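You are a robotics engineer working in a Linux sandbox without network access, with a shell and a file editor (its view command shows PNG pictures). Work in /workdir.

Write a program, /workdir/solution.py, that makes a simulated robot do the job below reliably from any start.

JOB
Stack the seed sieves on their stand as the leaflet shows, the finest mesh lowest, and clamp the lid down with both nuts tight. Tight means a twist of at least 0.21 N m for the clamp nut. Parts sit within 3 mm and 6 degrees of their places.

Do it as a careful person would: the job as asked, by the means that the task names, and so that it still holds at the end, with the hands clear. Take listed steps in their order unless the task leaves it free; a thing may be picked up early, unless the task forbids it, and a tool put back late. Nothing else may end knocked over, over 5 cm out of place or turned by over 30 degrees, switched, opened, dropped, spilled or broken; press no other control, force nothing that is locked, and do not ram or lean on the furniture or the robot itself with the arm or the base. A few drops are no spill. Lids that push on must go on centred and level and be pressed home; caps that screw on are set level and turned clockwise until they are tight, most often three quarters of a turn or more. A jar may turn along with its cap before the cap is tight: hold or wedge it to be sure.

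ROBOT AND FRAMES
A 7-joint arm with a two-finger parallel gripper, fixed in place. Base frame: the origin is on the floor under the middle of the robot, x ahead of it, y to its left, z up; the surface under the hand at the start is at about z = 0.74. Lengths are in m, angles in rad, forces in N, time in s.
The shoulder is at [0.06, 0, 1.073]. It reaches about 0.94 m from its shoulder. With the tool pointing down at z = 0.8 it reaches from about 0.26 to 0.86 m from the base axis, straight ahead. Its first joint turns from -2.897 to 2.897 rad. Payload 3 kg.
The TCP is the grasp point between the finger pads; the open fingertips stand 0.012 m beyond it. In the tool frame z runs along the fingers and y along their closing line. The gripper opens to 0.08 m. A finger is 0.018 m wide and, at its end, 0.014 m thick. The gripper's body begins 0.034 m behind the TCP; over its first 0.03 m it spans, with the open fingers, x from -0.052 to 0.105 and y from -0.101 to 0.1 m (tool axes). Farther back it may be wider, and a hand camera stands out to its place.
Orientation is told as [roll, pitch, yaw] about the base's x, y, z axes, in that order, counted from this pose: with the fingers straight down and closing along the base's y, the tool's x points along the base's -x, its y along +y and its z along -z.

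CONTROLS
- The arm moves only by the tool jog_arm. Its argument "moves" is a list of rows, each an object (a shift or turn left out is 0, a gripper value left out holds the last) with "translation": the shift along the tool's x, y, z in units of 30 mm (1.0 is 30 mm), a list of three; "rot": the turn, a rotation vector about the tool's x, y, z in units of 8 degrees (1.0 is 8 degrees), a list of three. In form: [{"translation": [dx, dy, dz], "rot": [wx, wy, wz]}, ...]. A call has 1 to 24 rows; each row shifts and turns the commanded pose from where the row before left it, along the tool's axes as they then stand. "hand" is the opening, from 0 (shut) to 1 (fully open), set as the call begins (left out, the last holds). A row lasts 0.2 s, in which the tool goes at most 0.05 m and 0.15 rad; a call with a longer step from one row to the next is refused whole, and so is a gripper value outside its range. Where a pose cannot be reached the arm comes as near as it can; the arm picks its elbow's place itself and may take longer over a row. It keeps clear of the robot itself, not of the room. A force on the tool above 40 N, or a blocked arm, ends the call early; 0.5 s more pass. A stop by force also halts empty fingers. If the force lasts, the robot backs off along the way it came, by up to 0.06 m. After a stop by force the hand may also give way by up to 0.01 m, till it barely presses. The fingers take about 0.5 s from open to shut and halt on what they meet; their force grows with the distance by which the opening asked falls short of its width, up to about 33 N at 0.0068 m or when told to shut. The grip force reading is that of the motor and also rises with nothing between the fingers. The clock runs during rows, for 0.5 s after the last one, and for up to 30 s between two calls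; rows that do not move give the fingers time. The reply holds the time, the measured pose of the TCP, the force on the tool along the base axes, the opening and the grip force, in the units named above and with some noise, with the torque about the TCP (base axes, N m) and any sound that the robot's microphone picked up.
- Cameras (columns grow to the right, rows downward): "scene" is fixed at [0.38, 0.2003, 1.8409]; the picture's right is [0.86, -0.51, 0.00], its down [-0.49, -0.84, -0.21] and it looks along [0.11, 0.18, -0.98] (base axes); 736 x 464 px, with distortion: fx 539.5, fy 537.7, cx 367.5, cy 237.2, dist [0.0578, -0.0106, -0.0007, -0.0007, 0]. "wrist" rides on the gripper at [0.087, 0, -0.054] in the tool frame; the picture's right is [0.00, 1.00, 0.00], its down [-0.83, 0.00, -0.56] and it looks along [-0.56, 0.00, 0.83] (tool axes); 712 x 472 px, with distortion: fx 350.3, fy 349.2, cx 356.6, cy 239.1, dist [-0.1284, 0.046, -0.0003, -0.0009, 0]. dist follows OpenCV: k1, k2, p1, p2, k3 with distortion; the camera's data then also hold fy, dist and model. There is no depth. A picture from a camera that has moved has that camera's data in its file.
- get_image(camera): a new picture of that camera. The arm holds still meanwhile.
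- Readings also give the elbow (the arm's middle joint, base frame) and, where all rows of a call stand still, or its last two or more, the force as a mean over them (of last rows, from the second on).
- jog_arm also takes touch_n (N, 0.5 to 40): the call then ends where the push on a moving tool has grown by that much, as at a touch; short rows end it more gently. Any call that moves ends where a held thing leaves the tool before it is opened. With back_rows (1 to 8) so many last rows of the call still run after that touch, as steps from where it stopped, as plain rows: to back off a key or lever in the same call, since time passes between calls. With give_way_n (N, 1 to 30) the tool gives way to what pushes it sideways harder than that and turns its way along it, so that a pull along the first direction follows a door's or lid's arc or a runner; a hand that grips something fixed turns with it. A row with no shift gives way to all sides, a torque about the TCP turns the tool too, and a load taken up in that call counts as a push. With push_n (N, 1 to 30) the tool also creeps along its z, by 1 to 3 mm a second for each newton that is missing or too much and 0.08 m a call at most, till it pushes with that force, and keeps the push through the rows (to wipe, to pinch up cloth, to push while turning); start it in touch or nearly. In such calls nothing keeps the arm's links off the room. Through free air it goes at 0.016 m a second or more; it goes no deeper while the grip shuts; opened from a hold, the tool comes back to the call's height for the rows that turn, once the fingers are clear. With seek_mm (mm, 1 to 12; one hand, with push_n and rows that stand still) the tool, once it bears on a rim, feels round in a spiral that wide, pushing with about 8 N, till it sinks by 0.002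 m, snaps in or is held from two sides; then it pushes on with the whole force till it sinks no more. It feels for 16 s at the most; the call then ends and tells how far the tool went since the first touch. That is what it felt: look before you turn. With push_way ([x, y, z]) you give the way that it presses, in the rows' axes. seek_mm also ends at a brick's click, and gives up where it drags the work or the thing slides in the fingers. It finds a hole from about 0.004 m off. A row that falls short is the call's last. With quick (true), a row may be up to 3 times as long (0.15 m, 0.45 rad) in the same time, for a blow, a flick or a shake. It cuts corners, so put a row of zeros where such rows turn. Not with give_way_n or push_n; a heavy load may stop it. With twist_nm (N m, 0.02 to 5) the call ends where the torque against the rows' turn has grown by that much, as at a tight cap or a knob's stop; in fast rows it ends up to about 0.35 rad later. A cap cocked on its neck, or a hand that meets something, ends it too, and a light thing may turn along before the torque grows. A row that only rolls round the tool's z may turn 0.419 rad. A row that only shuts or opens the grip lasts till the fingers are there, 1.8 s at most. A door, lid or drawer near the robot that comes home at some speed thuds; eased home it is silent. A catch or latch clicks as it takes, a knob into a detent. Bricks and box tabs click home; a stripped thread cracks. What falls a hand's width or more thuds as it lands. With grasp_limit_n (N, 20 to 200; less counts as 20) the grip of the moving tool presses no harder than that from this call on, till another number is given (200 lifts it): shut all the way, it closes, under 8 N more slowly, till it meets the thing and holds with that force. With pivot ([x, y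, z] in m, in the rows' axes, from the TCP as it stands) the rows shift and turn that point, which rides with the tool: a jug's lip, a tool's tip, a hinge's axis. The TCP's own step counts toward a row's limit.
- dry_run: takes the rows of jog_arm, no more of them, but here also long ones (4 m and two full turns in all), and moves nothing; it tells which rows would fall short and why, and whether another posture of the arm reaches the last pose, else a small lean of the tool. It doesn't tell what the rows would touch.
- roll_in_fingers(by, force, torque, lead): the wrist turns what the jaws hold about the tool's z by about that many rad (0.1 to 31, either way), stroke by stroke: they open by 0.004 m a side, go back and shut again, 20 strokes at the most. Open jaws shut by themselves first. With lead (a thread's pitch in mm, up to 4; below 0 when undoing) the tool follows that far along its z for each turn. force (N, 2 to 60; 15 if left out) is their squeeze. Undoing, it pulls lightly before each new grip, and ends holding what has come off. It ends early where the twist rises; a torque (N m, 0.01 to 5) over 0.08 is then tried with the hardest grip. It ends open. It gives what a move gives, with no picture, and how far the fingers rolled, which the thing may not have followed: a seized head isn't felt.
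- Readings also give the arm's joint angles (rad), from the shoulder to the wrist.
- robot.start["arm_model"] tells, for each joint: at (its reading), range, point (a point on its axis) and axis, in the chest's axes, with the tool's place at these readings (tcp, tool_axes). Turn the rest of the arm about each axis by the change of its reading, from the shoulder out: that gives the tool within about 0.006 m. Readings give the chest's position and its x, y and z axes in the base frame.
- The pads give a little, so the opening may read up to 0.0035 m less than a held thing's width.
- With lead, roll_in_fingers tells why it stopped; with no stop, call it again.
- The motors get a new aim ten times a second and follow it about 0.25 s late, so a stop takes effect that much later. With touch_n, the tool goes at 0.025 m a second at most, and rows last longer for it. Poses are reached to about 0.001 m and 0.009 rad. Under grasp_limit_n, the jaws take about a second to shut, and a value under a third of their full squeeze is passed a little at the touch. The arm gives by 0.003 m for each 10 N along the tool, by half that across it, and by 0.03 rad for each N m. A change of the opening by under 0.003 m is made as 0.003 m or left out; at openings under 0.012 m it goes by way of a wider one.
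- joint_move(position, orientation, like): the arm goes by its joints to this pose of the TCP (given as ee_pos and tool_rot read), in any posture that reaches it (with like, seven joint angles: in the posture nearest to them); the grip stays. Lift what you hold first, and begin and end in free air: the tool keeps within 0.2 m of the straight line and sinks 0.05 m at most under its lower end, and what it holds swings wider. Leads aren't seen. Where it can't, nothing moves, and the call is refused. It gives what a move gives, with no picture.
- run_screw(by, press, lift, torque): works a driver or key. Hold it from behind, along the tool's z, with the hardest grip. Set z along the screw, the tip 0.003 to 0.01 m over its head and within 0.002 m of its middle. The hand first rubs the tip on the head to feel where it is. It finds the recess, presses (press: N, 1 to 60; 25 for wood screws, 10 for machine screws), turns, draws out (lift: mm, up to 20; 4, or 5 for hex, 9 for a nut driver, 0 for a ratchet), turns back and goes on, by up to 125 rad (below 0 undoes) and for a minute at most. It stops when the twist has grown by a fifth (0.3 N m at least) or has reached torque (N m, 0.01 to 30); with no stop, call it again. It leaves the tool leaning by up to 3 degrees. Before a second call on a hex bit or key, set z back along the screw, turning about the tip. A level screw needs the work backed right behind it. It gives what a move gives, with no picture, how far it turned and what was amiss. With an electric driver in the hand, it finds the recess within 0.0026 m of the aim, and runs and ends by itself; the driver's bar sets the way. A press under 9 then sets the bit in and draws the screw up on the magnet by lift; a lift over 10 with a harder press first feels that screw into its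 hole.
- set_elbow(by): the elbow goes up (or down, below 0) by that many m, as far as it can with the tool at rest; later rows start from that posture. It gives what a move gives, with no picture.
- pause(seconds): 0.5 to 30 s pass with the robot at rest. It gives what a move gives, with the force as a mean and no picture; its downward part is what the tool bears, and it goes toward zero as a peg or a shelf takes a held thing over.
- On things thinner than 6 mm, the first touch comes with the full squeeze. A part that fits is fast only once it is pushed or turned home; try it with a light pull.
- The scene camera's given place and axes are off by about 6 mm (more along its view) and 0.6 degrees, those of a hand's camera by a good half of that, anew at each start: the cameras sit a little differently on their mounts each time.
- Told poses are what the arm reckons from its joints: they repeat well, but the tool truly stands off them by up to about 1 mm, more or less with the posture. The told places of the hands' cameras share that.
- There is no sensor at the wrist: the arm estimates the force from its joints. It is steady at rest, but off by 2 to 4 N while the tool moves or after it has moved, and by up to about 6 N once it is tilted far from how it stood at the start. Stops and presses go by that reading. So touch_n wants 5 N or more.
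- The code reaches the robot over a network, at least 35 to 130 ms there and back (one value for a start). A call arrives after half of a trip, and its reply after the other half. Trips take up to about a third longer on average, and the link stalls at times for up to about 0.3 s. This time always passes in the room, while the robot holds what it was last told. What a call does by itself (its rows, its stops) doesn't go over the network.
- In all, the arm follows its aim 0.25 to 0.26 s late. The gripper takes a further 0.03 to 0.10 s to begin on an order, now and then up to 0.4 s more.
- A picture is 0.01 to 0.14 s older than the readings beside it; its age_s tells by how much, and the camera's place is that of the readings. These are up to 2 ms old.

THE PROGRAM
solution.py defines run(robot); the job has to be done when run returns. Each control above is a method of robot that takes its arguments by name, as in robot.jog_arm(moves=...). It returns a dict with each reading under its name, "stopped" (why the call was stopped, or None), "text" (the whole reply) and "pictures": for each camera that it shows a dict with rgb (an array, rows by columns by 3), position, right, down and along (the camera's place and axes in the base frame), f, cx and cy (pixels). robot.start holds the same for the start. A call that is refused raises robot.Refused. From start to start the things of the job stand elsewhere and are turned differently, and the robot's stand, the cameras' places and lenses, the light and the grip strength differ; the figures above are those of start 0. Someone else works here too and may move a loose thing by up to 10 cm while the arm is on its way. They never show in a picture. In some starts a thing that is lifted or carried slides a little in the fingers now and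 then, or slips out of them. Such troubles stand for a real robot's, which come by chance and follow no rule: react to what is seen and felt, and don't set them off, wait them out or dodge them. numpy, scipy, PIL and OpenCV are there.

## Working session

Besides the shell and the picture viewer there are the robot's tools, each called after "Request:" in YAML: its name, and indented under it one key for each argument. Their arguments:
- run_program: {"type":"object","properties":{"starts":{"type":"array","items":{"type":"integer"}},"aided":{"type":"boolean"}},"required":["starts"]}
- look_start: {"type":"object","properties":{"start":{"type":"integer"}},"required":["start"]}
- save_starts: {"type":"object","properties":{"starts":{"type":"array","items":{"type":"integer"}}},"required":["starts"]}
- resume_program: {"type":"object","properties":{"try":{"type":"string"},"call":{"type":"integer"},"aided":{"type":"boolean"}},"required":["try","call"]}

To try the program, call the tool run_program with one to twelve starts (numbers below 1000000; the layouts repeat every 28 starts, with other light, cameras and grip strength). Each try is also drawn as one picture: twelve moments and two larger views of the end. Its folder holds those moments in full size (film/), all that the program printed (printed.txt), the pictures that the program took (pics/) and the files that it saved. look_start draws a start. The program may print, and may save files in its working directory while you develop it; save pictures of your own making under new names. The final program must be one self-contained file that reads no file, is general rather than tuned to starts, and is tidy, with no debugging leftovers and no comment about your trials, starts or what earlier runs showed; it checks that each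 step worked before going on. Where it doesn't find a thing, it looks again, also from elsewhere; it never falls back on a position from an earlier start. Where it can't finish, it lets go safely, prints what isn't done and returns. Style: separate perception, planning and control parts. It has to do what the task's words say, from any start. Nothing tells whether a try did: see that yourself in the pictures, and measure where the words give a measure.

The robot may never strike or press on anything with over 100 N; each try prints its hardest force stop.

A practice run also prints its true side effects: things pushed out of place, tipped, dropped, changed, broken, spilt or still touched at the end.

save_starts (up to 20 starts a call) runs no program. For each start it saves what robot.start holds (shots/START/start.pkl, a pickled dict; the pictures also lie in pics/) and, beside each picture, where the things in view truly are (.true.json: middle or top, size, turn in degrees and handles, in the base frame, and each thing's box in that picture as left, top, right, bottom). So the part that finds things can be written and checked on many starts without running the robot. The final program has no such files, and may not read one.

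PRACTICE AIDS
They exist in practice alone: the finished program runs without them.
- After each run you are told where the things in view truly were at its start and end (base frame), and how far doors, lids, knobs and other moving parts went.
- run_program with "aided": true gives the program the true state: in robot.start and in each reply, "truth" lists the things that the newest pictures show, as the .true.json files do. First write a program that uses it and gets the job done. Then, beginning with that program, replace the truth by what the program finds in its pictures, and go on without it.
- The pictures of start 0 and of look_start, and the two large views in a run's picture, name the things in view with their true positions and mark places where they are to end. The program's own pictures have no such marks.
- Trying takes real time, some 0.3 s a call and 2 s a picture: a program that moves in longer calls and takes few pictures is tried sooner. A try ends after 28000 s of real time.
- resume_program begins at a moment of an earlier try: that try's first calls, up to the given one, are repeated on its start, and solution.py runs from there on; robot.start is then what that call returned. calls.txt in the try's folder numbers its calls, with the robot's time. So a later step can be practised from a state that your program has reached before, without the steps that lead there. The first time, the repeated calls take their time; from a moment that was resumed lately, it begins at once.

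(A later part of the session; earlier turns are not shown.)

View /workdir/v/m.png

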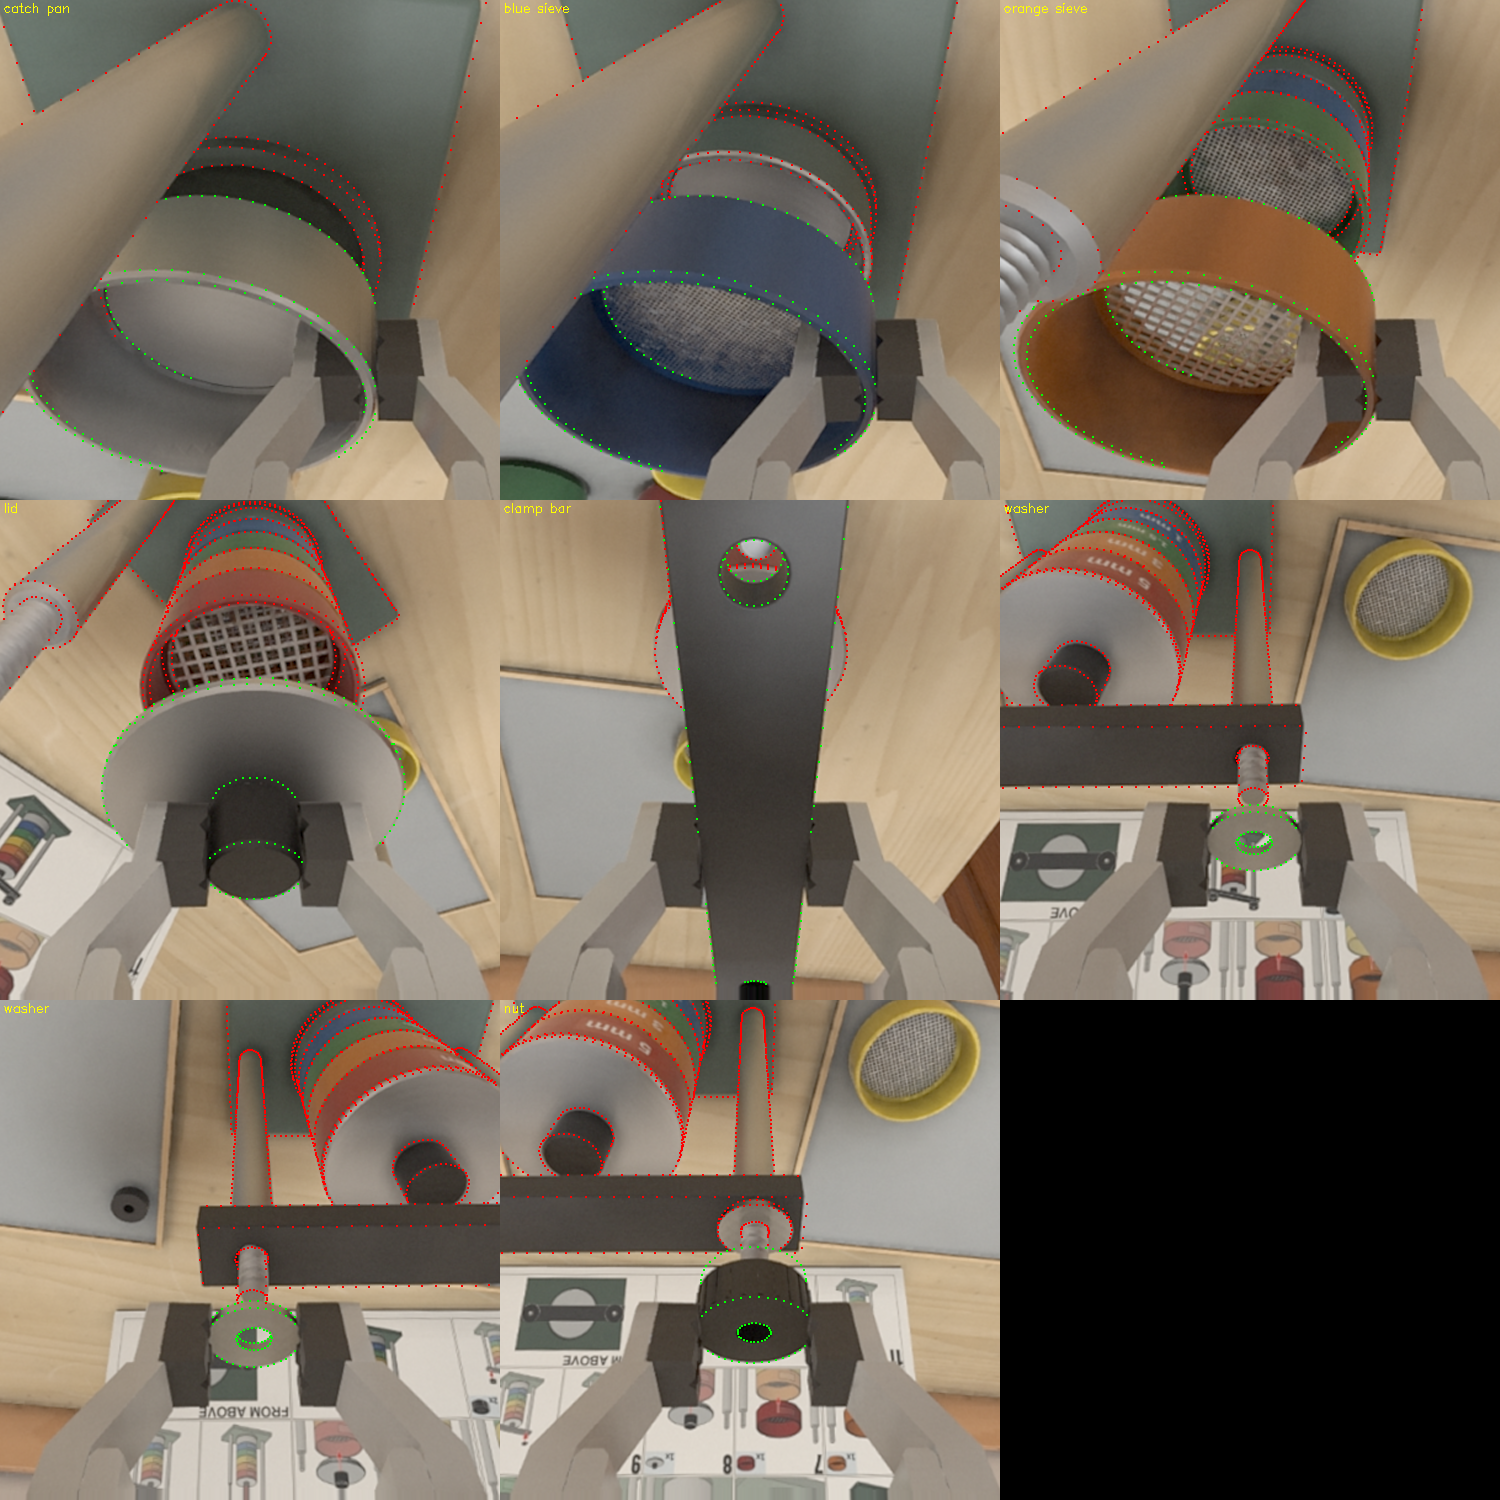

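```bash
cd /workdir && ls -la . src dev data runs 2>/dev/null | head -120 && cat src/a_geometry.py src/b_shapes.py
```

```text
.:
total 96
drwxr-xr-x 10 agent agent  4096 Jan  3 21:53 .
drwxr-xr-x 22 root  root   4096 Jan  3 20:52 ..
-rw-r--r--  1 agent agent 34775 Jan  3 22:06 all.py
drwxr-xr-x 17 agent agent  4096 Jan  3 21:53 data
drwxr-xr-x  2 agent agent  4096 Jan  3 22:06 dev
-rw-r--r--  1 agent agent   760 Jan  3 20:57 mont.py
drwxr-xr-x  2 agent agent  4096 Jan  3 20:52 pics
drwxr-xr-x 22 agent agent  4096 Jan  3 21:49 runs
drwxr-xr-x 30 agent agent  4096 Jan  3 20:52 shots
-rw-r--r--  1 agent agent  4290 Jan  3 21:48 solution.py
drwxr-xr-x  2 agent agent  4096 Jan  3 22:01 src
drwxr-xr-x  3 agent agent  4096 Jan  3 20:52 start0
-rw-r--r--  1 agent agent   714 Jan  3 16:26 tab.py
-rw-r--r--  1 agent agent   936 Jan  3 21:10 tab2.py
drwxr-xr-x  2 agent agent  4096 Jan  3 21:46 v

data:
total 68
drwxr-xr-x 17 agent agent 4096 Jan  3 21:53 .
drwxr-xr-x 10 agent agent 4096 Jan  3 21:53 ..
drwxr-xr-x  3 agent agent 4096 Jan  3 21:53 004
drwxr-xr-x  3 agent agent 4096 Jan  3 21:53 005
drwxr-xr-x  3 agent agent 4096 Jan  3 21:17 008
drwxr-xr-x  3 agent agent 4096 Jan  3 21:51 011_start1
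drwxr-xr-x  3 agent agent 4096 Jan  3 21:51 011_start13
drwxr-xr-x  3 agent agent 4096 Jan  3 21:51 011_start15
drwxr-xr-x  3 agent agent 4096 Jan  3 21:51 011_start17
drwxr-xr-x  3 agent agent 4096 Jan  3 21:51 011_start18
drwxr-xr-x  3 agent agent 4096 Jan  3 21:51 011_start2
drwxr-xr-x  3 agent agent 4096 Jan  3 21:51 011_start20
drwxr-xr-x  3 agent agent 4096 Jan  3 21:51 011_start21
drwxr-xr-x  3 agent agent 4096 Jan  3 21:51 011_start23
drwxr-xr-x  3 agent agent 4096 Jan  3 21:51 011_start24
drwxr-xr-x  3 agent agent 4096 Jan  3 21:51 011_start4
drwxr-xr-x  3 agent agent 4096 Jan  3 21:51 011_start7

dev:
total 132
drwxr-xr-x  2 agent agent 4096 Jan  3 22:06 .
drwxr-xr-x 10 agent agent 4096 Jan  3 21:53 ..
-rw-r--r--  1 agent agent 3719 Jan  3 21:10 base.py
-rw-r--r--  1 agent agent 1970 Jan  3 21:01 cal0.py
-rw-r--r--  1 agent agent 1390 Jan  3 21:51 cal1.pkl
-rw-r--r--  1 agent agent 1750 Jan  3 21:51 cal1.py
-rw-r--r--  1 agent agent  485 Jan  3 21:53 cal2.py
-rw-r--r--  1 agent agent 1213 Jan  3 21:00 cam.py
-rw-r--r--  1 agent agent 1109 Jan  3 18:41 e1.py
-rw-r--r--  1 agent agent 1591 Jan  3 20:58 e2.py
-rw-r--r--  1 agent agent 1397 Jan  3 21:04 e3.py
-rw-r--r--  1 agent agent 1134 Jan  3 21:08 e4.py
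-rw-r--r--  1 agent agent 1968 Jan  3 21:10 e5.py
-rw-r--r--  1 agent agent  468 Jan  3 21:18 e6.py
-rw-r--r--  1 agent agent 1169 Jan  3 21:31 e7.py
-rw-r--r--  1 agent agent  571 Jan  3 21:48 e8.py
-rw-r--r--  1 agent agent  400 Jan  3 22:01 ed.py
-rw-r--r--  1 agent agent 2886 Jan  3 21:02 g1.py
-rw-r--r--  1 agent agent 3113 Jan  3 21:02 geo.py
-rw-r--r--  1 agent agent 3578 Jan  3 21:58 lib.py
-rw-r--r--  1 agent agent  588 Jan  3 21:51 load.py
-rw-r--r--  1 agent agent 2374 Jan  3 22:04 mounts.pkl
-rw-r--r--  1 agent agent 1171 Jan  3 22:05 o0
-rw-r--r--  1 agent agent 1197 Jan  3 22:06 o1
-rw-r--r--  1 agent agent 1532 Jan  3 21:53 pad1.py
-rw-r--r--  1 agent agent  821 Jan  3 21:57 t1.py
-rw-r--r--  1 agent agent 2497 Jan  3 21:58 t2.py
-rw-r--r--  1 agent agent 1766 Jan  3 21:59 t3.py
-rw-r--r--  1 agent agent 1296 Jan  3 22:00 t4.py
-rw-r--r--  1 agent agent  887 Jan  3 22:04 t5.py
-rw-r--r--  1 agent agent  826 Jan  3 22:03 t6.py
-rw-r--r--  1 agent agent  732 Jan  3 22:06 t7.py
-rw-r--r--  1 agent agent 1395 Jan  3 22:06 t8.py

runs:
total 88
drwxr-xr-x 22 agent agent 4096 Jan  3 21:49 .
drwxr-xr-x 10 agent agent 4096 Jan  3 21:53 ..
drwxr-xr-x  2 agent agent 4096 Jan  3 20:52 003_start0
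drwxr-xr-x  4 agent agent 4096 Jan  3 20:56 004_start0
drwxr-xr-x  4 agent agent 4096 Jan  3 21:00 005_start8
drwxr-xr-x  4 agent agent 4096 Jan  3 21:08 006_start8
drwxr-xr-x  4 agent agent 4096 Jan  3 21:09 007_start8
drwxr-xr-x  4 agent agent 4096 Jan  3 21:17 008_start8
drwxr-xr-x  4 agent agent 4096 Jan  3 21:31 009_start8
drwxr-xr-x  4 agent agent 4096 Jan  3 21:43 010_start8
drwxr-xr-x  4 agent agent 4096 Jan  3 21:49 011_start1
drwxr-xr-x  4 agent agent 4096 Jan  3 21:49 011_start13
drwxr-xr-x  4 agent agent 4096 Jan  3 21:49 011_start15
drwxr-xr-x  4 agent agent 4096 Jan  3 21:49 011_start17
drwxr-xr-x  4 agent agent 4096 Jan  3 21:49 011_start18
drwxr-xr-x  4 agent agent 4096 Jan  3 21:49 011_start2
drwxr-xr-x  4 agent agent 4096 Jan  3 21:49 011_start20
drwxr-xr-x  4 agent agent 4096 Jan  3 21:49 011_start21
drwxr-xr-x  4 agent agent 4096 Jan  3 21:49 011_start23
drwxr-xr-x  4 agent agent 4096 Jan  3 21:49 011_start24
drwxr-xr-x  4 agent agent 4096 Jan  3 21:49 011_start4
drwxr-xr-x  4 agent agent 4096 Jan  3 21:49 011_start7

src:
total 52
drwxr-xr-x  2 agent agent  4096 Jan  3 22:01 .
drwxr-xr-x 10 agent agent  4096 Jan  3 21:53 ..
-rw-r--r--  1 agent agent  3175 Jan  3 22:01 a_geometry.py
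-rw-r--r--  1 agent agent 10220 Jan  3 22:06 b_shapes.py
-rw-r--r--  1 agent agent  8828 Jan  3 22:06 c_view.py
-rw-r--r--  1 agent agent  2626 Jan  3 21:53 d_calib.py
-rw-r--r--  1 agent agent  9926 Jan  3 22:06 e_detect.py
"""Stack the seed sieves on their stand, finest mesh lowest, and clamp the lid down.

Lengths are in metres, angles in radians, forces in newtons.  The file has five parts:
geometry, the shapes of the things, perception, planning and control.
"""
from copy import copy
from dataclasses import dataclass, replace
from functools import cached_property
from itertools import combinations, product

import cv2
import numpy as np
from scipy.optimize import least_squares
from scipy.spatial.transform import Rotation

# ======================================================================================
# Geometry
# ======================================================================================

UP = np.array([0.0, 0.0, 1.0])
TOOL_DOWN = np.diag([-1.0, 1.0, -1.0])
SHOULDER = np.array([0.06, 0.0, 1.073])


def turn(vector):
    """Rotation matrix (or matrices) of a rotation vector (or vectors)."""
    return Rotation.from_rotvec(vector).as_matrix()


def turn_vector(matrix):
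    return Rotation.from_matrix(matrix).as_rotvec()


def heading(angle):
    """Level unit vector at this angle from the base's x."""
    return np.array([np.cos(angle), np.sin(angle), 0.0])


def bearing(point):
    """The direction in which a point lies from the robot's shoulder."""
    return np.arctan2(point[1] - SHOULDER[1], point[0] - SHOULDER[0])


def distance_out(points):
    return length((points - SHOULDER)[..., :2])


def grid_round(centre, radius, step):
    """Points of a level grid within a circle."""
    ticks = np.arange(-np.floor(radius / step), radius / step + 1e-9) * step
    offsets = np.stack(np.meshgrid(ticks, ticks, [0.0]), -1).reshape(-1, 3)
    return centre + offsets[length(offsets) <= radius + 1e-9]


def wrap(angle, middle=0.0, period=2 * np.pi):
    """The same angle, within half a period of `middle`."""
    return (angle - middle + period / 2) % period - period / 2 + middle


def length(vectors):
    return np.linalg.norm(vectors, axis=-1)


def unit(vectors):
    return vectors / np.maximum(length(vectors), 1e-12)[..., None]


def swing(start, end):
    """Rotation vector of the shortest turn from one unit vector to another."""
    axis = np.cross(start, end)
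    return unit(axis) * np.arctan2(length(axis), start @ end)


class Pose:
    """A rigid frame: origin `p`, axes in the columns of `R`."""

    def __init__(self, p=(0, 0, 0), R=np.eye(3)):
        self.p, self.R = np.array(p, float), np.array(R, float)

    def __matmul__(self, other):
        return Pose(self.out(other.p), self.R @ other.R)

    def inverse(self):
        return Pose(-self.p @ self.R, self.R.T)

    def out(self, points):
        return np.asarray(points) @ self.R.T + self.p

    def into(self, points):
        return (np.asarray(points) - self.p) @ self.R

    def shifted(self, by):
        return Pose(self.p + by, self.R)

    def at_height(self, z):
        return Pose([*self.p[:2], z], self.R)

    @property
    def yaw(self):
        return np.arctan2(self.R[1, 0], self.R[0, 0])

    @property
    def tilt(self):
        return np.arccos(np.clip(self.R[2, 2], -1, 1))


def upright(point, yaw=0.0):
    return Pose(point, turn(UP * yaw))


# ======================================================================================
# Shapes of the things
# ======================================================================================

def line(start, end, count):
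    """Edge samples along a straight line: rows of a point and the edge's direction."""
    start, span = np.array(start, float), np.subtract(end, start)
    steps = (np.arange(count)[:, None] + 0.5) / count
    return np.hstack([start + steps * span, np.tile(unit(span), (count, 1))])


def circle(centre, radius, z):
    """Edge samples round a level circle."""
    angle = np.linspace(0, 2 * np.pi, int(20 + 1800 * radius), endpoint=False)
    cos, sin, zero = np.cos(angle), np.sin(angle), 0 * angle
    return np.column_stack([centre[0] + radius * cos, centre[1] + radius * sin, zero + z, -sin, cos, zero])


class Prism:
    """An upright solid, round (`radius`) or oblong (`half`), with holes given as (x, radius)."""

    SKIN = 0.0001

    def __init__(self, bottom, top, radius=None, half=None, at=(0, 0), holes=(), blind=False):
        self.bottom, self.top, self.radius = bottom, top, radius
        self.hole_ends = (top,) if blind else (bottom, top)
        self.at = np.array(at, float)
        self.half = np.array(half or (radius, radius))
        self.holes = [(self.at + (x, 0), bore) for x, bore in holes]

    def moved(self, x, z):
        other = copy(self)
        other.bottom, other.top, other.at = self.bottom + z, self.top + z, self.at + (x, 0)
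        other.hole_ends = tuple(end + z for end in self.hole_ends)
        other.holes = [(centre + (x, 0), bore) for centre, bore in self.holes]
        return other

    def border(self, grown):
        """Points round the top face, so far outside its edge."""
        return self.outline(self.top, grown)[:, :3]

    def outline(self, z, grown=0.0):
        if self.radius:
            return circle(self.at, self.radius + grown, z)
        corners = self.at + (self.half + grown) * [(1, 1), (-1, 1), (-1, -1), (1, -1)]
        return np.vstack([line([*a, z], [*b, z], int(np.clip(length(b - a) / 0.004, 2, 50)))
                          for a, b in zip(corners, np.roll(corners, -1, 0))])

    def edges(self, eye):
        parts = [self.outline(z) for z in (self.bottom, self.top)]
        parts += [circle(*hole, z) for hole in self.holes for z in self.hole_ends]
        away = eye[:2] - self.at
        count = int((self.top - self.bottom) / 0.003)
        if self.radius and count and length(away) > self.radius:
            for side in (-1, 1):
                angle = np.arctan2(away[1], away[0]) + side * np.arccos(self.radius / length(away))
                foot = self.at + self.radius * heading(angle)[:2]
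                parts.append(line([*foot, self.bottom], [*foot, self.top], count))
        return np.vstack(parts)

    def hides(self, eye, points):
        """Which of the points does this solid screen from the eye?"""
        rays = eye - points + 1e-12
        low = (np.r_[self.at - self.half, self.bottom] + self.SKIN - points) / rays
        high = (np.r_[self.at + self.half, self.top] - self.SKIN - points) / rays
        enter, leave = np.minimum(low, high).max(1).clip(0, None), np.maximum(low, high).min(1).clip(None, 1)
        flat, way = points[:, :2], rays[:, :2]
        if self.radius:
            speed = (way ** 2).sum(1)
            nearest = ((self.at - flat) * way).sum(1) / speed
            miss = length(flat + nearest[:, None] * way - self.at)
            chord = np.sqrt(((self.radius - self.SKIN) ** 2 - miss ** 2).clip(0, None) / speed)
            enter, leave = np.maximum(enter, nearest - chord), np.minimum(leave, nearest + chord)
        hidden = enter < leave
        for centre, bore in self.holes:
            hidden &= np.maximum(*(length(flat + t[:, None] * way - centre) for t in (enter, leave))) > bore + self.SKIN
        return hidden

    def surface(self):
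        levels = np.linspace(self.bottom, self.top, 2 + int((self.top - self.bottom) / 0.015))
        return np.vstack([self.outline(z)[::3 if self.radius else 1, :3] for z in levels])


class Wire:
    """Straight edges that hide nothing, given as pairs of ends."""

    def __init__(self, *segments):
        self.samples = np.vstack([line(*segment, 20) for segment in segments])

    def edges(self, eye):
        return self.samples

    def hides(self, eye, points):
        return np.zeros(len(points), bool)


class Card(Wire):
    """A card that leans back, from its foot at y = `foot` to its top at y = `crest`."""

    def __init__(self, half_width, foot, crest, height):
        self.corner = np.array([-half_width, foot, 0.005])
        across, upward = np.array([2 * half_width, 0, 0]), np.array([0, crest - foot, height - 0.005])
        self.axes = np.array([across, upward, unit(np.cross(across, upward))])
        corners = self.corner + [(0, 0, 0), (1, 0, 0), (1, 1, 0), (0, 1, 0)] @ self.axes
        super().__init__(*zip(corners, np.roll(corners, -1, 0)))

    def hides(self, eye, points):
        eye, points = ((x - self.corner) @ np.linalg.inv(self.axes) for x in (eye, points))
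        meet = points + (points[:, 2:] / (points[:, 2:] - eye[2] + 1e-12)) * (eye - points)
        return (points[:, 2] < -0.001) & (eye[2] > 0) & (abs(meet[:, :2] - 0.5) < 0.51).all(1)

    def border(self, grown):
        return self.samples[:, :3] + grown * np.cross(self.samples[:, 3:], self.axes[2])

    def surface(self):
        return self.corner + list(product(np.linspace(0, 1, 18), np.linspace(0, 1, 13), [0])) @ self.axes


@dataclass(frozen=True, eq=False)
class Kind:
    """A sort of thing.  Its origin is the middle of its underside; it is known by its first solid."""
    name: str
    solids: tuple
    colour: tuple = None   # in a picture that is balanced on the table's wood
    grip: float = 0.0      # width of the place by which it is held
    patch: tuple = None    # radius and height of a ring on which a round thing shows its colour

    @cached_property
    def surface(self):
        return np.vstack([solid.surface() for solid in self.solids])

    @cached_property
    def height(self):
        return self.surface[:, 2].max()

    @cached_property
    def radius(self):
        return length(self.surface[:, :2]).max()


@dataclass(eq=False)
class Body:
    kind: Kind
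    pose: Pose
    match: float = 0.0     # how well its edges agree with the pictures, up to 1

    def hides(self, eye, points):
        eye, points = self.pose.into(eye), self.pose.into(points)
        return np.any([solid.hides(eye, points) for solid in self.kind.solids], 0)

    def covers(self, point):
        """Is the point within its outline, seen from above?"""
        solid, local = self.kind.solids[0], self.pose.into(point)[:2]
        return length(local) < solid.radius if solid.radius else (abs(local) < solid.half).all()

    @property
    def middle(self):
        return self.pose.out(UP * self.kind.height / 2)

    @property
    def surface(self):
        return self.pose.out(self.kind.surface)


TABLE_Z = 0.740
WOOD = (165, 143, 112)
TRAY_HALF, TRAY_FLOOR, TRAY_RIM, RISER_TOP = (0.165, 0.120), 0.005, 0.009, 0.013
POST_X, SHOULDER_Z, STUD_TOP = 0.066, 0.187, 0.213
BASE_TOP, STACK_PITCH, WALL_RADIUS = 0.016, 0.024, 0.0365


def sieve_kind(name, colour):
    wall = Prism(0.0063, 0.0299, 0.0379, holes=[(0, 0.0355)], blind=True)
    return Kind(name, (wall, Prism(0, 0.007, 0.0317)), colour, 0.0036, (WALL_RADIUS, 0.025))


def tray_kind(name, fittings=()):
    x, y = TRAY_HALF
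    floor = Prism(0, TRAY_FLOOR, half=(x - 0.006, y - 0.006))
    rims = [Prism(0, TRAY_RIM, half=(x, 0.003), at=(0, side * (y - 0.003))) for side in (-1, 1)]
    rims += [Prism(0, TRAY_RIM, half=(0.003, y), at=(side * (x - 0.003), 0)) for side in (-1, 1)]
    return Kind(name, (floor, *rims, *fittings), (111, 113, 115))


STAND = Kind('stand', (
    Prism(0.003, 0.014, half=(0.0798, 0.0548)),
    Prism(BASE_TOP, 0.022, 0.0399, holes=[(0, 0.0348)]),
    *(Prism(BASE_TOP, SHOULDER_Z, 0.0069, at=(x, 0)) for x in (-POST_X, POST_X)),
    *(Prism(SHOULDER_Z, 0.2122, 0.00385, at=(x, 0)) for x in (-POST_X, POST_X))), (57, 67, 64))
# In the leaflet's order: the pan, then the meshes from the finest to the coarsest.
SIEVES = (sieve_kind('catch pan', (101, 100, 101)),
          sieve_kind('blue sieve', (38, 55, 92)),
          sieve_kind('green sieve', (42, 75, 50)),
          sieve_kind('yellow sieve', (140, 119, 49)),
          sieve_kind('orange sieve', (132, 73, 35)),
          sieve_kind('red sieve', (101, 38, 34)))
LID = Kind('lid', (Prism(0.0064, 0.0087, 0.0376), Prism(0, 0.0064, 0.033), Prism(0.009, 0.0268, 0.0108)),
           (42, 41, 41), 0.021, (0.006, 0.024))
BAR = Kind('clamp bar', (Prism(0, 0.010, half=(0.0809, 0.0119), holes=[(-POST_X, 0.0047), (POST_X, 0.0047)]),),
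           (52, 52, 54), 0.0235)
WASHER = Kind('washer', (Prism(0, 0.002, 0.011, holes=[(0, 0.0042)]),), (120, 113, 106), 0.021, (0.0075, 0.002))
NUT = Kind('nut', (Prism(0, 0.015, 0.014, holes=[(0, 0.004)], blind=True),), (40, 38, 36), 0.0262, (0.009, 0.013))
LEAFLET = Kind('leaflet', (Card(0.21, -0.097, 0.052, 0.265),), (175, 171, 166))
SIEVE_TRAY = tray_kind('sieve tray')
PARTS_TRAY = tray_kind('parts tray', (
    *(Prism(TRAY_FLOOR, RISER_TOP, half=(0.004, 0.020), at=(x, -0.075)) for x in (0.0, 0.1)),
    *(Prism(TRAY_FLOOR, RISER_TOP, half=(0.0035, 0.015), at=(x, 0.005)) for x in (0.06, 0.12)),
    *(Prism(TRAY_FLOOR, RISER_TOP, 0.003, at=(x, 0.075)) for x in (0.06, 0.12))))
PADS = Kind('edges of the open finger pads', tuple(Wire(*np.array([
    [(8.93, 42.0, 8.95), (8.93, 47.0, 8.95)], [(8.93, 49.21, 6.9), (8.93, 49.26, -4.3)],
    [(6.9, 47.88, -6.32), (-5.8, 47.88, -6.32)], [(-7.85, 41.0, -6.32), (-7.85, 47.0, -6.32)],
]) * (1, side, 1) / 1000) for side in (-1, 1)))


def fingers(opening):
    """The two fingers in the tool frame, as far as they screen the camera."""
    solids = []
    for side in (-1, 1):
        solids += [Prism(-0.008, 0.0128, half=(0.0098, 0.0078), at=(0, side * (opening / 2 + 0.0072))),
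                   Prism(-0.045, -0.005, half=(0.012, 0.013), at=(0, side * (opening / 2 + 0.019)))]
    return Kind('fingers', tuple(solids))
```

```bash
cd /workdir && cat src/c_view.py src/d_calib.py
```

```text
# ======================================================================================
# Perception
# ======================================================================================

TOLD_MOUNT = Pose([0.08546, 0.00006, -0.05339], Rotation.from_euler('xyz', [-34.23, -0.02, 89.98], degrees=True).as_matrix())


def sample(image, pixels, how=cv2.INTER_LINEAR):
    """The image's values at these (column, row) places; zero outside it."""
    grid = np.nan_to_num(pixels).clip(-9, 9999).astype(np.float32)
    count = grid.size // 2
    rows = np.pad(grid.reshape(-1, 2), ((0, 1024 - count % 1024), (0, 0))).reshape(-1, 1024, 2)
    values = cv2.remap(image, rows, None, how).reshape((-1,) + image.shape[2:])
    return values[:count].reshape(grid.shape[:-1] + image.shape[2:])


class Camera:
    """What calibration finds out about the wrist camera: its true mount and its colour gains."""

    def __init__(self):
        self.mount = TOLD_MOUNT
        self.gains = np.ones(3, np.float32)


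class View:
    """One wrist picture, freed of distortion, with the tool's pose and the fingers at that time."""

    PAD = np.array([40, 24])

    def __init__(self, picture, camera, opening):
        rgb = np.asarray(picture['rgb'], np.float32)
        lens = np.array([[picture['f'], 0, picture['cx']], [0, picture.get('fy', picture['f']), picture['cy']], [0, 0, 1]])
        padded = lens.copy()
        padded[:2, 2] += self.PAD
        size = tuple(int(n) for n in rgb.shape[1::-1] + 2 * self.PAD)
        maps = cv2.initUndistortRectifyMap(lens, np.array(picture.get('dist', np.zeros(5))), None, padded, size, cv2.CV_32FC1)
        self.image = cv2.remap(rgb, *maps, cv2.INTER_CUBIC, borderMode=cv2.BORDER_REPLICATE)
        self.inside = cv2.remap(np.pad(np.ones(np.subtract(rgb.shape[:2], 6), np.float32), 3), *maps, cv2.INTER_NEAREST)
        self.focal, self.centre = padded.diagonal()[:2], padded[:2, 2]
        axes = np.column_stack([picture['right'], picture['down'], picture['along']])
        self.tool = Pose(picture['position'], turn(turn_vector(axes))) @ TOLD_MOUNT.inverse()
        self.camera = camera
        self.fingers = Body(fingers(opening), self.tool)

    @property
    def eye(self):
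        return self.tool @ self.camera.mount

    def project(self, points):
        local = self.eye.into(points)
        return local[..., :2] / local[..., 2:].clip(1e-3, None) * self.focal + self.centre

    def rays(self, pixels):
        flat = (np.asarray(pixels) - self.centre) / self.focal
        return unit(np.concatenate([flat, np.ones_like(flat[..., :1])], -1)) @ self.eye.R.T

    def sees(self, points, screens=()):
        """Which points are in the picture and not behind one of the bodies in `screens`?"""
        seen, eye = sample(self.inside, self.project(points)) > 0.99, self.eye.p
        for body in screens:
            seen &= ~body.hides(eye, points)
        return seen

    def colours(self, points):
        return sample(self.smooth, self.project(points)) * self.camera.gains

    def edge_pixels(self, points, directions):
        """Where edge samples fall in the picture, and the edges' normals there."""
        pixels = self.project(points)
        along = unit(self.project(points + 1e-4 * directions) - pixels)
        return pixels, along[..., ::-1] * (-1, 1)

    @cached_property
    def smooth(self):
        return cv2.GaussianBlur(self.image, (0, 0), 0.7)

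    @cached_property
    def edge_field(self):
        """For each pixel, cosine and sine of twice the edge normal's angle, times the edge's clarity."""
        soft = cv2.GaussianBlur(self.image, (0, 0), 0.9)
        gx, gy = (cv2.Sobel(soft, cv2.CV_32F, *order, scale=1 / 8) for order in ((1, 0), (0, 1)))
        field = np.dstack([(gx * gx - gy * gy).mean(2), (2 * gx * gy).mean(2)])
        slope = np.sqrt(length(field))
        crest = slope / (cv2.dilate(slope, np.ones((3, 3))) + 1e-6)
        clarity = crest * slope / (slope + 1.0 + 0.015 * soft.mean(2)) * self.inside
        return (unit(field) * clarity[..., None]).astype(np.float32)

    def agreement(self, pixels, normals):
        """From -1 to 1: is there an edge with this normal at this pixel?"""
        field = sample(self.edge_field, pixels)
        nx, ny = normals[..., 0], normals[..., 1]
        return field[..., 0] * (nx * nx - ny * ny) + field[..., 1] * 2 * nx * ny

    def nearest_edges(self, pixels, normals, reach):
        """The picture's own edge within `reach` pixels along each normal, and a weight for it."""
        steps = np.arange(-reach - 0.75, reach + 0.8, 0.25)
        across = pixels[:, None] + steps[:, None] * normals[:, None]
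        along = normals[:, None, ::-1] * (-1, 1)
        profile = np.mean([sample(self.smooth, across + k * along, cv2.INTER_CUBIC) for k in (-1.5, 0, 1.5)], 0)
        slope = length(profile[:, 4:] - profile[:, :-4]) / np.sqrt(3)
        slope = cv2.GaussianBlur(slope, (5, 1), 1.2, borderType=cv2.BORDER_REPLICATE)
        left, mid, right = slope[:, :-2], slope[:, 1:-1], slope[:, 2:]
        steps = steps[3:-3]
        peaks = mid * (mid > left) * (mid >= right)
        best = np.arange(len(peaks)), (peaks / (1 + (steps / reach) ** 2)).argmax(1)
        bend = np.minimum(left[best] - 2 * mid[best] + right[best], -1e-6)
        offset = steps[best[1]] + (0.125 * (left[best] - right[best]) / bend).clip(-0.2, 0.2)
        return pixels + offset[:, None] * normals, peaks[best] ** 2 / (peaks[best] ** 2 + 16)


def visible_edges(body, view, screens):
    """The body's edge samples, in its own frame, that this view shows."""
    eye = body.pose.into(view.eye.p)
    edges = np.vstack([solid.edges(eye) for solid in body.kind.solids])
    screens = [body, *screens] + ([] if body.kind is PADS else [view.fingers])
    return edges[view.sees(body.pose.out(edges[:, :3]), screens)]


def posed_edges(view, edges, p, R):
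    """Pixels and normals of a body's edge samples, for one pose or a stack of poses."""
    turned = np.swapaxes(R, -1, -2)
    return view.edge_pixels(edges[:, :3] @ turned + p[..., None, :], edges[:, 3:] @ turned)


def fit(body, views, spread, screens=(), frame=None, tries=1500):
    """The body in the nearby pose at which its edges lie best on those of the pictures.

    `spread` says how far off its pose may be: three shifts and three turns, along and about the axes
    of `frame` (the base's axes through the body's middle, if left out).  A random search finds the
    right edges; least squares then puts the model on them.
    """
    spread = np.array(spread, float)
    free = spread > 0
    frame = frame or Pose(body.middle)

    def poses(x):
        change = np.zeros(x.shape[:-1] + (6,))
        change[..., free] = x * spread[free]
        rotation = turn(change[..., 3:] @ frame.R.T)
        return frame.p + rotation @ (body.pose.p - frame.p) + change[..., :3] @ frame.R.T, rotation @ body.pose.R

    def shown(x):
        moved = Body(body.kind, Pose(*poses(x)))
        pairs = [(view, visible_edges(moved, view, screens)) for view in views]
        return [pair for pair in pairs if len(pair[1]) >= 12]

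    def match(x, pairs):
        scores = [view.agreement(*posed_edges(view, edges, *poses(x))) for view, edges in pairs]
        return np.concatenate(scores, -1).mean(-1) if scores else np.zeros(x.shape[:-1])

    def misses(x, found):
        pose = Pose(*poses(x))
        return np.concatenate([((view.project(pose.out(points)) - pixels) * normals).sum(1)
                               for view, points, normals, pixels, _ in found])

    x = np.zeros(free.sum())
    random = np.random.default_rng(0)
    for scale, count in ((1, tries), (0.4, tries // 2), (0.15, tries // 4), (0.05, tries // 8)):
        trials = np.vstack([x, x + scale * random.standard_normal((count, len(x)))])
        sparse = [(view, edges[::1 + len(edges) // 150]) for view, edges in shown(x)]
        x = trials[np.argmax(match(trials, sparse) - 0.004 * (trials ** 2).sum(1))]
    for reach in (3.0, 2.5, 2.0, 1.5, 1.5):
        found = []
        for view, edges in shown(x):
            pixels, normals = posed_edges(view, edges, *poses(x))
            found.append((view, edges[:, :3], normals, *view.nearest_edges(pixels, normals, reach)))
        if not found:
            break
        clarity = np.concatenate([entry[-1] for entry in found])
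        for _ in range(3):
            miss = misses(x, found)
            slopes = np.column_stack([(misses(x + step, found) - miss) * 1e3 for step in np.eye(len(x)) / 1e3])
            weight = clarity / (1 + (3 * miss / reach) ** 2) * 400 / max(len(miss), 60)
            normal = slopes.T @ (slopes * weight[:, None]) + np.eye(len(x))
            x = x - np.linalg.solve(normal, slopes.T @ (weight * miss) + x)
    return Body(body.kind, Pose(*poses(x)), float(match(x, shown(x))))


def feature_pairs(views):
    """Pixels that look alike in two views: a list of (view, view, pixels, pixels)."""
    sift, found, pairs = cv2.SIFT_create(contrastThreshold=0.01), [], []
    for view in views:
        grey = cv2.cvtColor(view.image * view.camera.gains, cv2.COLOR_RGB2GRAY).clip(0, 255).astype(np.uint8)
        keys, looks = sift.detectAndCompute(grey, view.inside.astype(np.uint8))
        small = [i for i, key in enumerate(keys) if key.size < 8]
        if len(small) > 10:
            found.append((view, np.array([keys[i].pt for i in small]) - 0.25, looks[small]))
    for (first, pixels_a, looks_a), (second, pixels_b, looks_b) in combinations(found, 2):
        alike = [(best.queryIdx, best.trainIdx) for best, other in cv2.BFMatcher().knnMatch(looks_a, looks_b, k=2)
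                 if best.distance < 0.8 * other.distance]
        if alike and length(first.eye.p - second.eye.p) > 0.03:
            a, b = np.transpose(alike)
            pairs.append((first, second, pixels_a[a], pixels_b[b]))
    return pairs


def ray_gaps(first, second, pixels_a, pixels_b):
    """By how many pixels matching rays of two views miss each other."""
    base = unit(second.eye.p - first.eye.p)
    rays_b = second.rays(pixels_b)
    across_a, across_b = np.cross(base, first.rays(pixels_a)), np.cross(base, rays_b)
    return first.focal[0] * (across_a * rays_b).sum(1) / np.hypot(length(across_a), length(across_b))


def calibrate(camera, views):
    """Find the camera's true mount from pictures taken with the hand open; tell whether it worked.

    The finger pads give its place, and features seen in several pictures give its turn.
    """
    still = copy(views[0])
    still.image = np.mean([view.image for view in views], 0)
    for cached in ('smooth', 'edge_field'):
        vars(still).pop(cached, None)
    pairs = feature_pairs(views)

    def settle_on_pads(spread):
        pads = fit(Body(PADS, still.tool), [still], spread, frame=still.tool, tries=6000)
        camera.mount = pads.pose.inverse() @ still.eye
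        return pads.match

    def gaps(rotation, mount):
        camera.mount = Pose(R=turn(rotation)) @ mount
        misses = np.concatenate([ray_gaps(*pair) for pair in pairs] + [np.zeros(1)])
        return np.r_[misses, 50 * turn_vector(camera.mount.R @ TOLD_MOUNT.R.T)]

    camera.mount = TOLD_MOUNT
    settle_on_pads([0.004] * 3 + [0.005] * 3)
    for scale in (1.0, 0.35):
        mount = camera.mount
        gaps(least_squares(gaps, np.zeros(3), args=(mount,), loss='cauchy', f_scale=scale, x_scale=1e-3).x, mount)
    return settle_on_pads([0.0005] * 3 + [0] * 3) > 0.5
```

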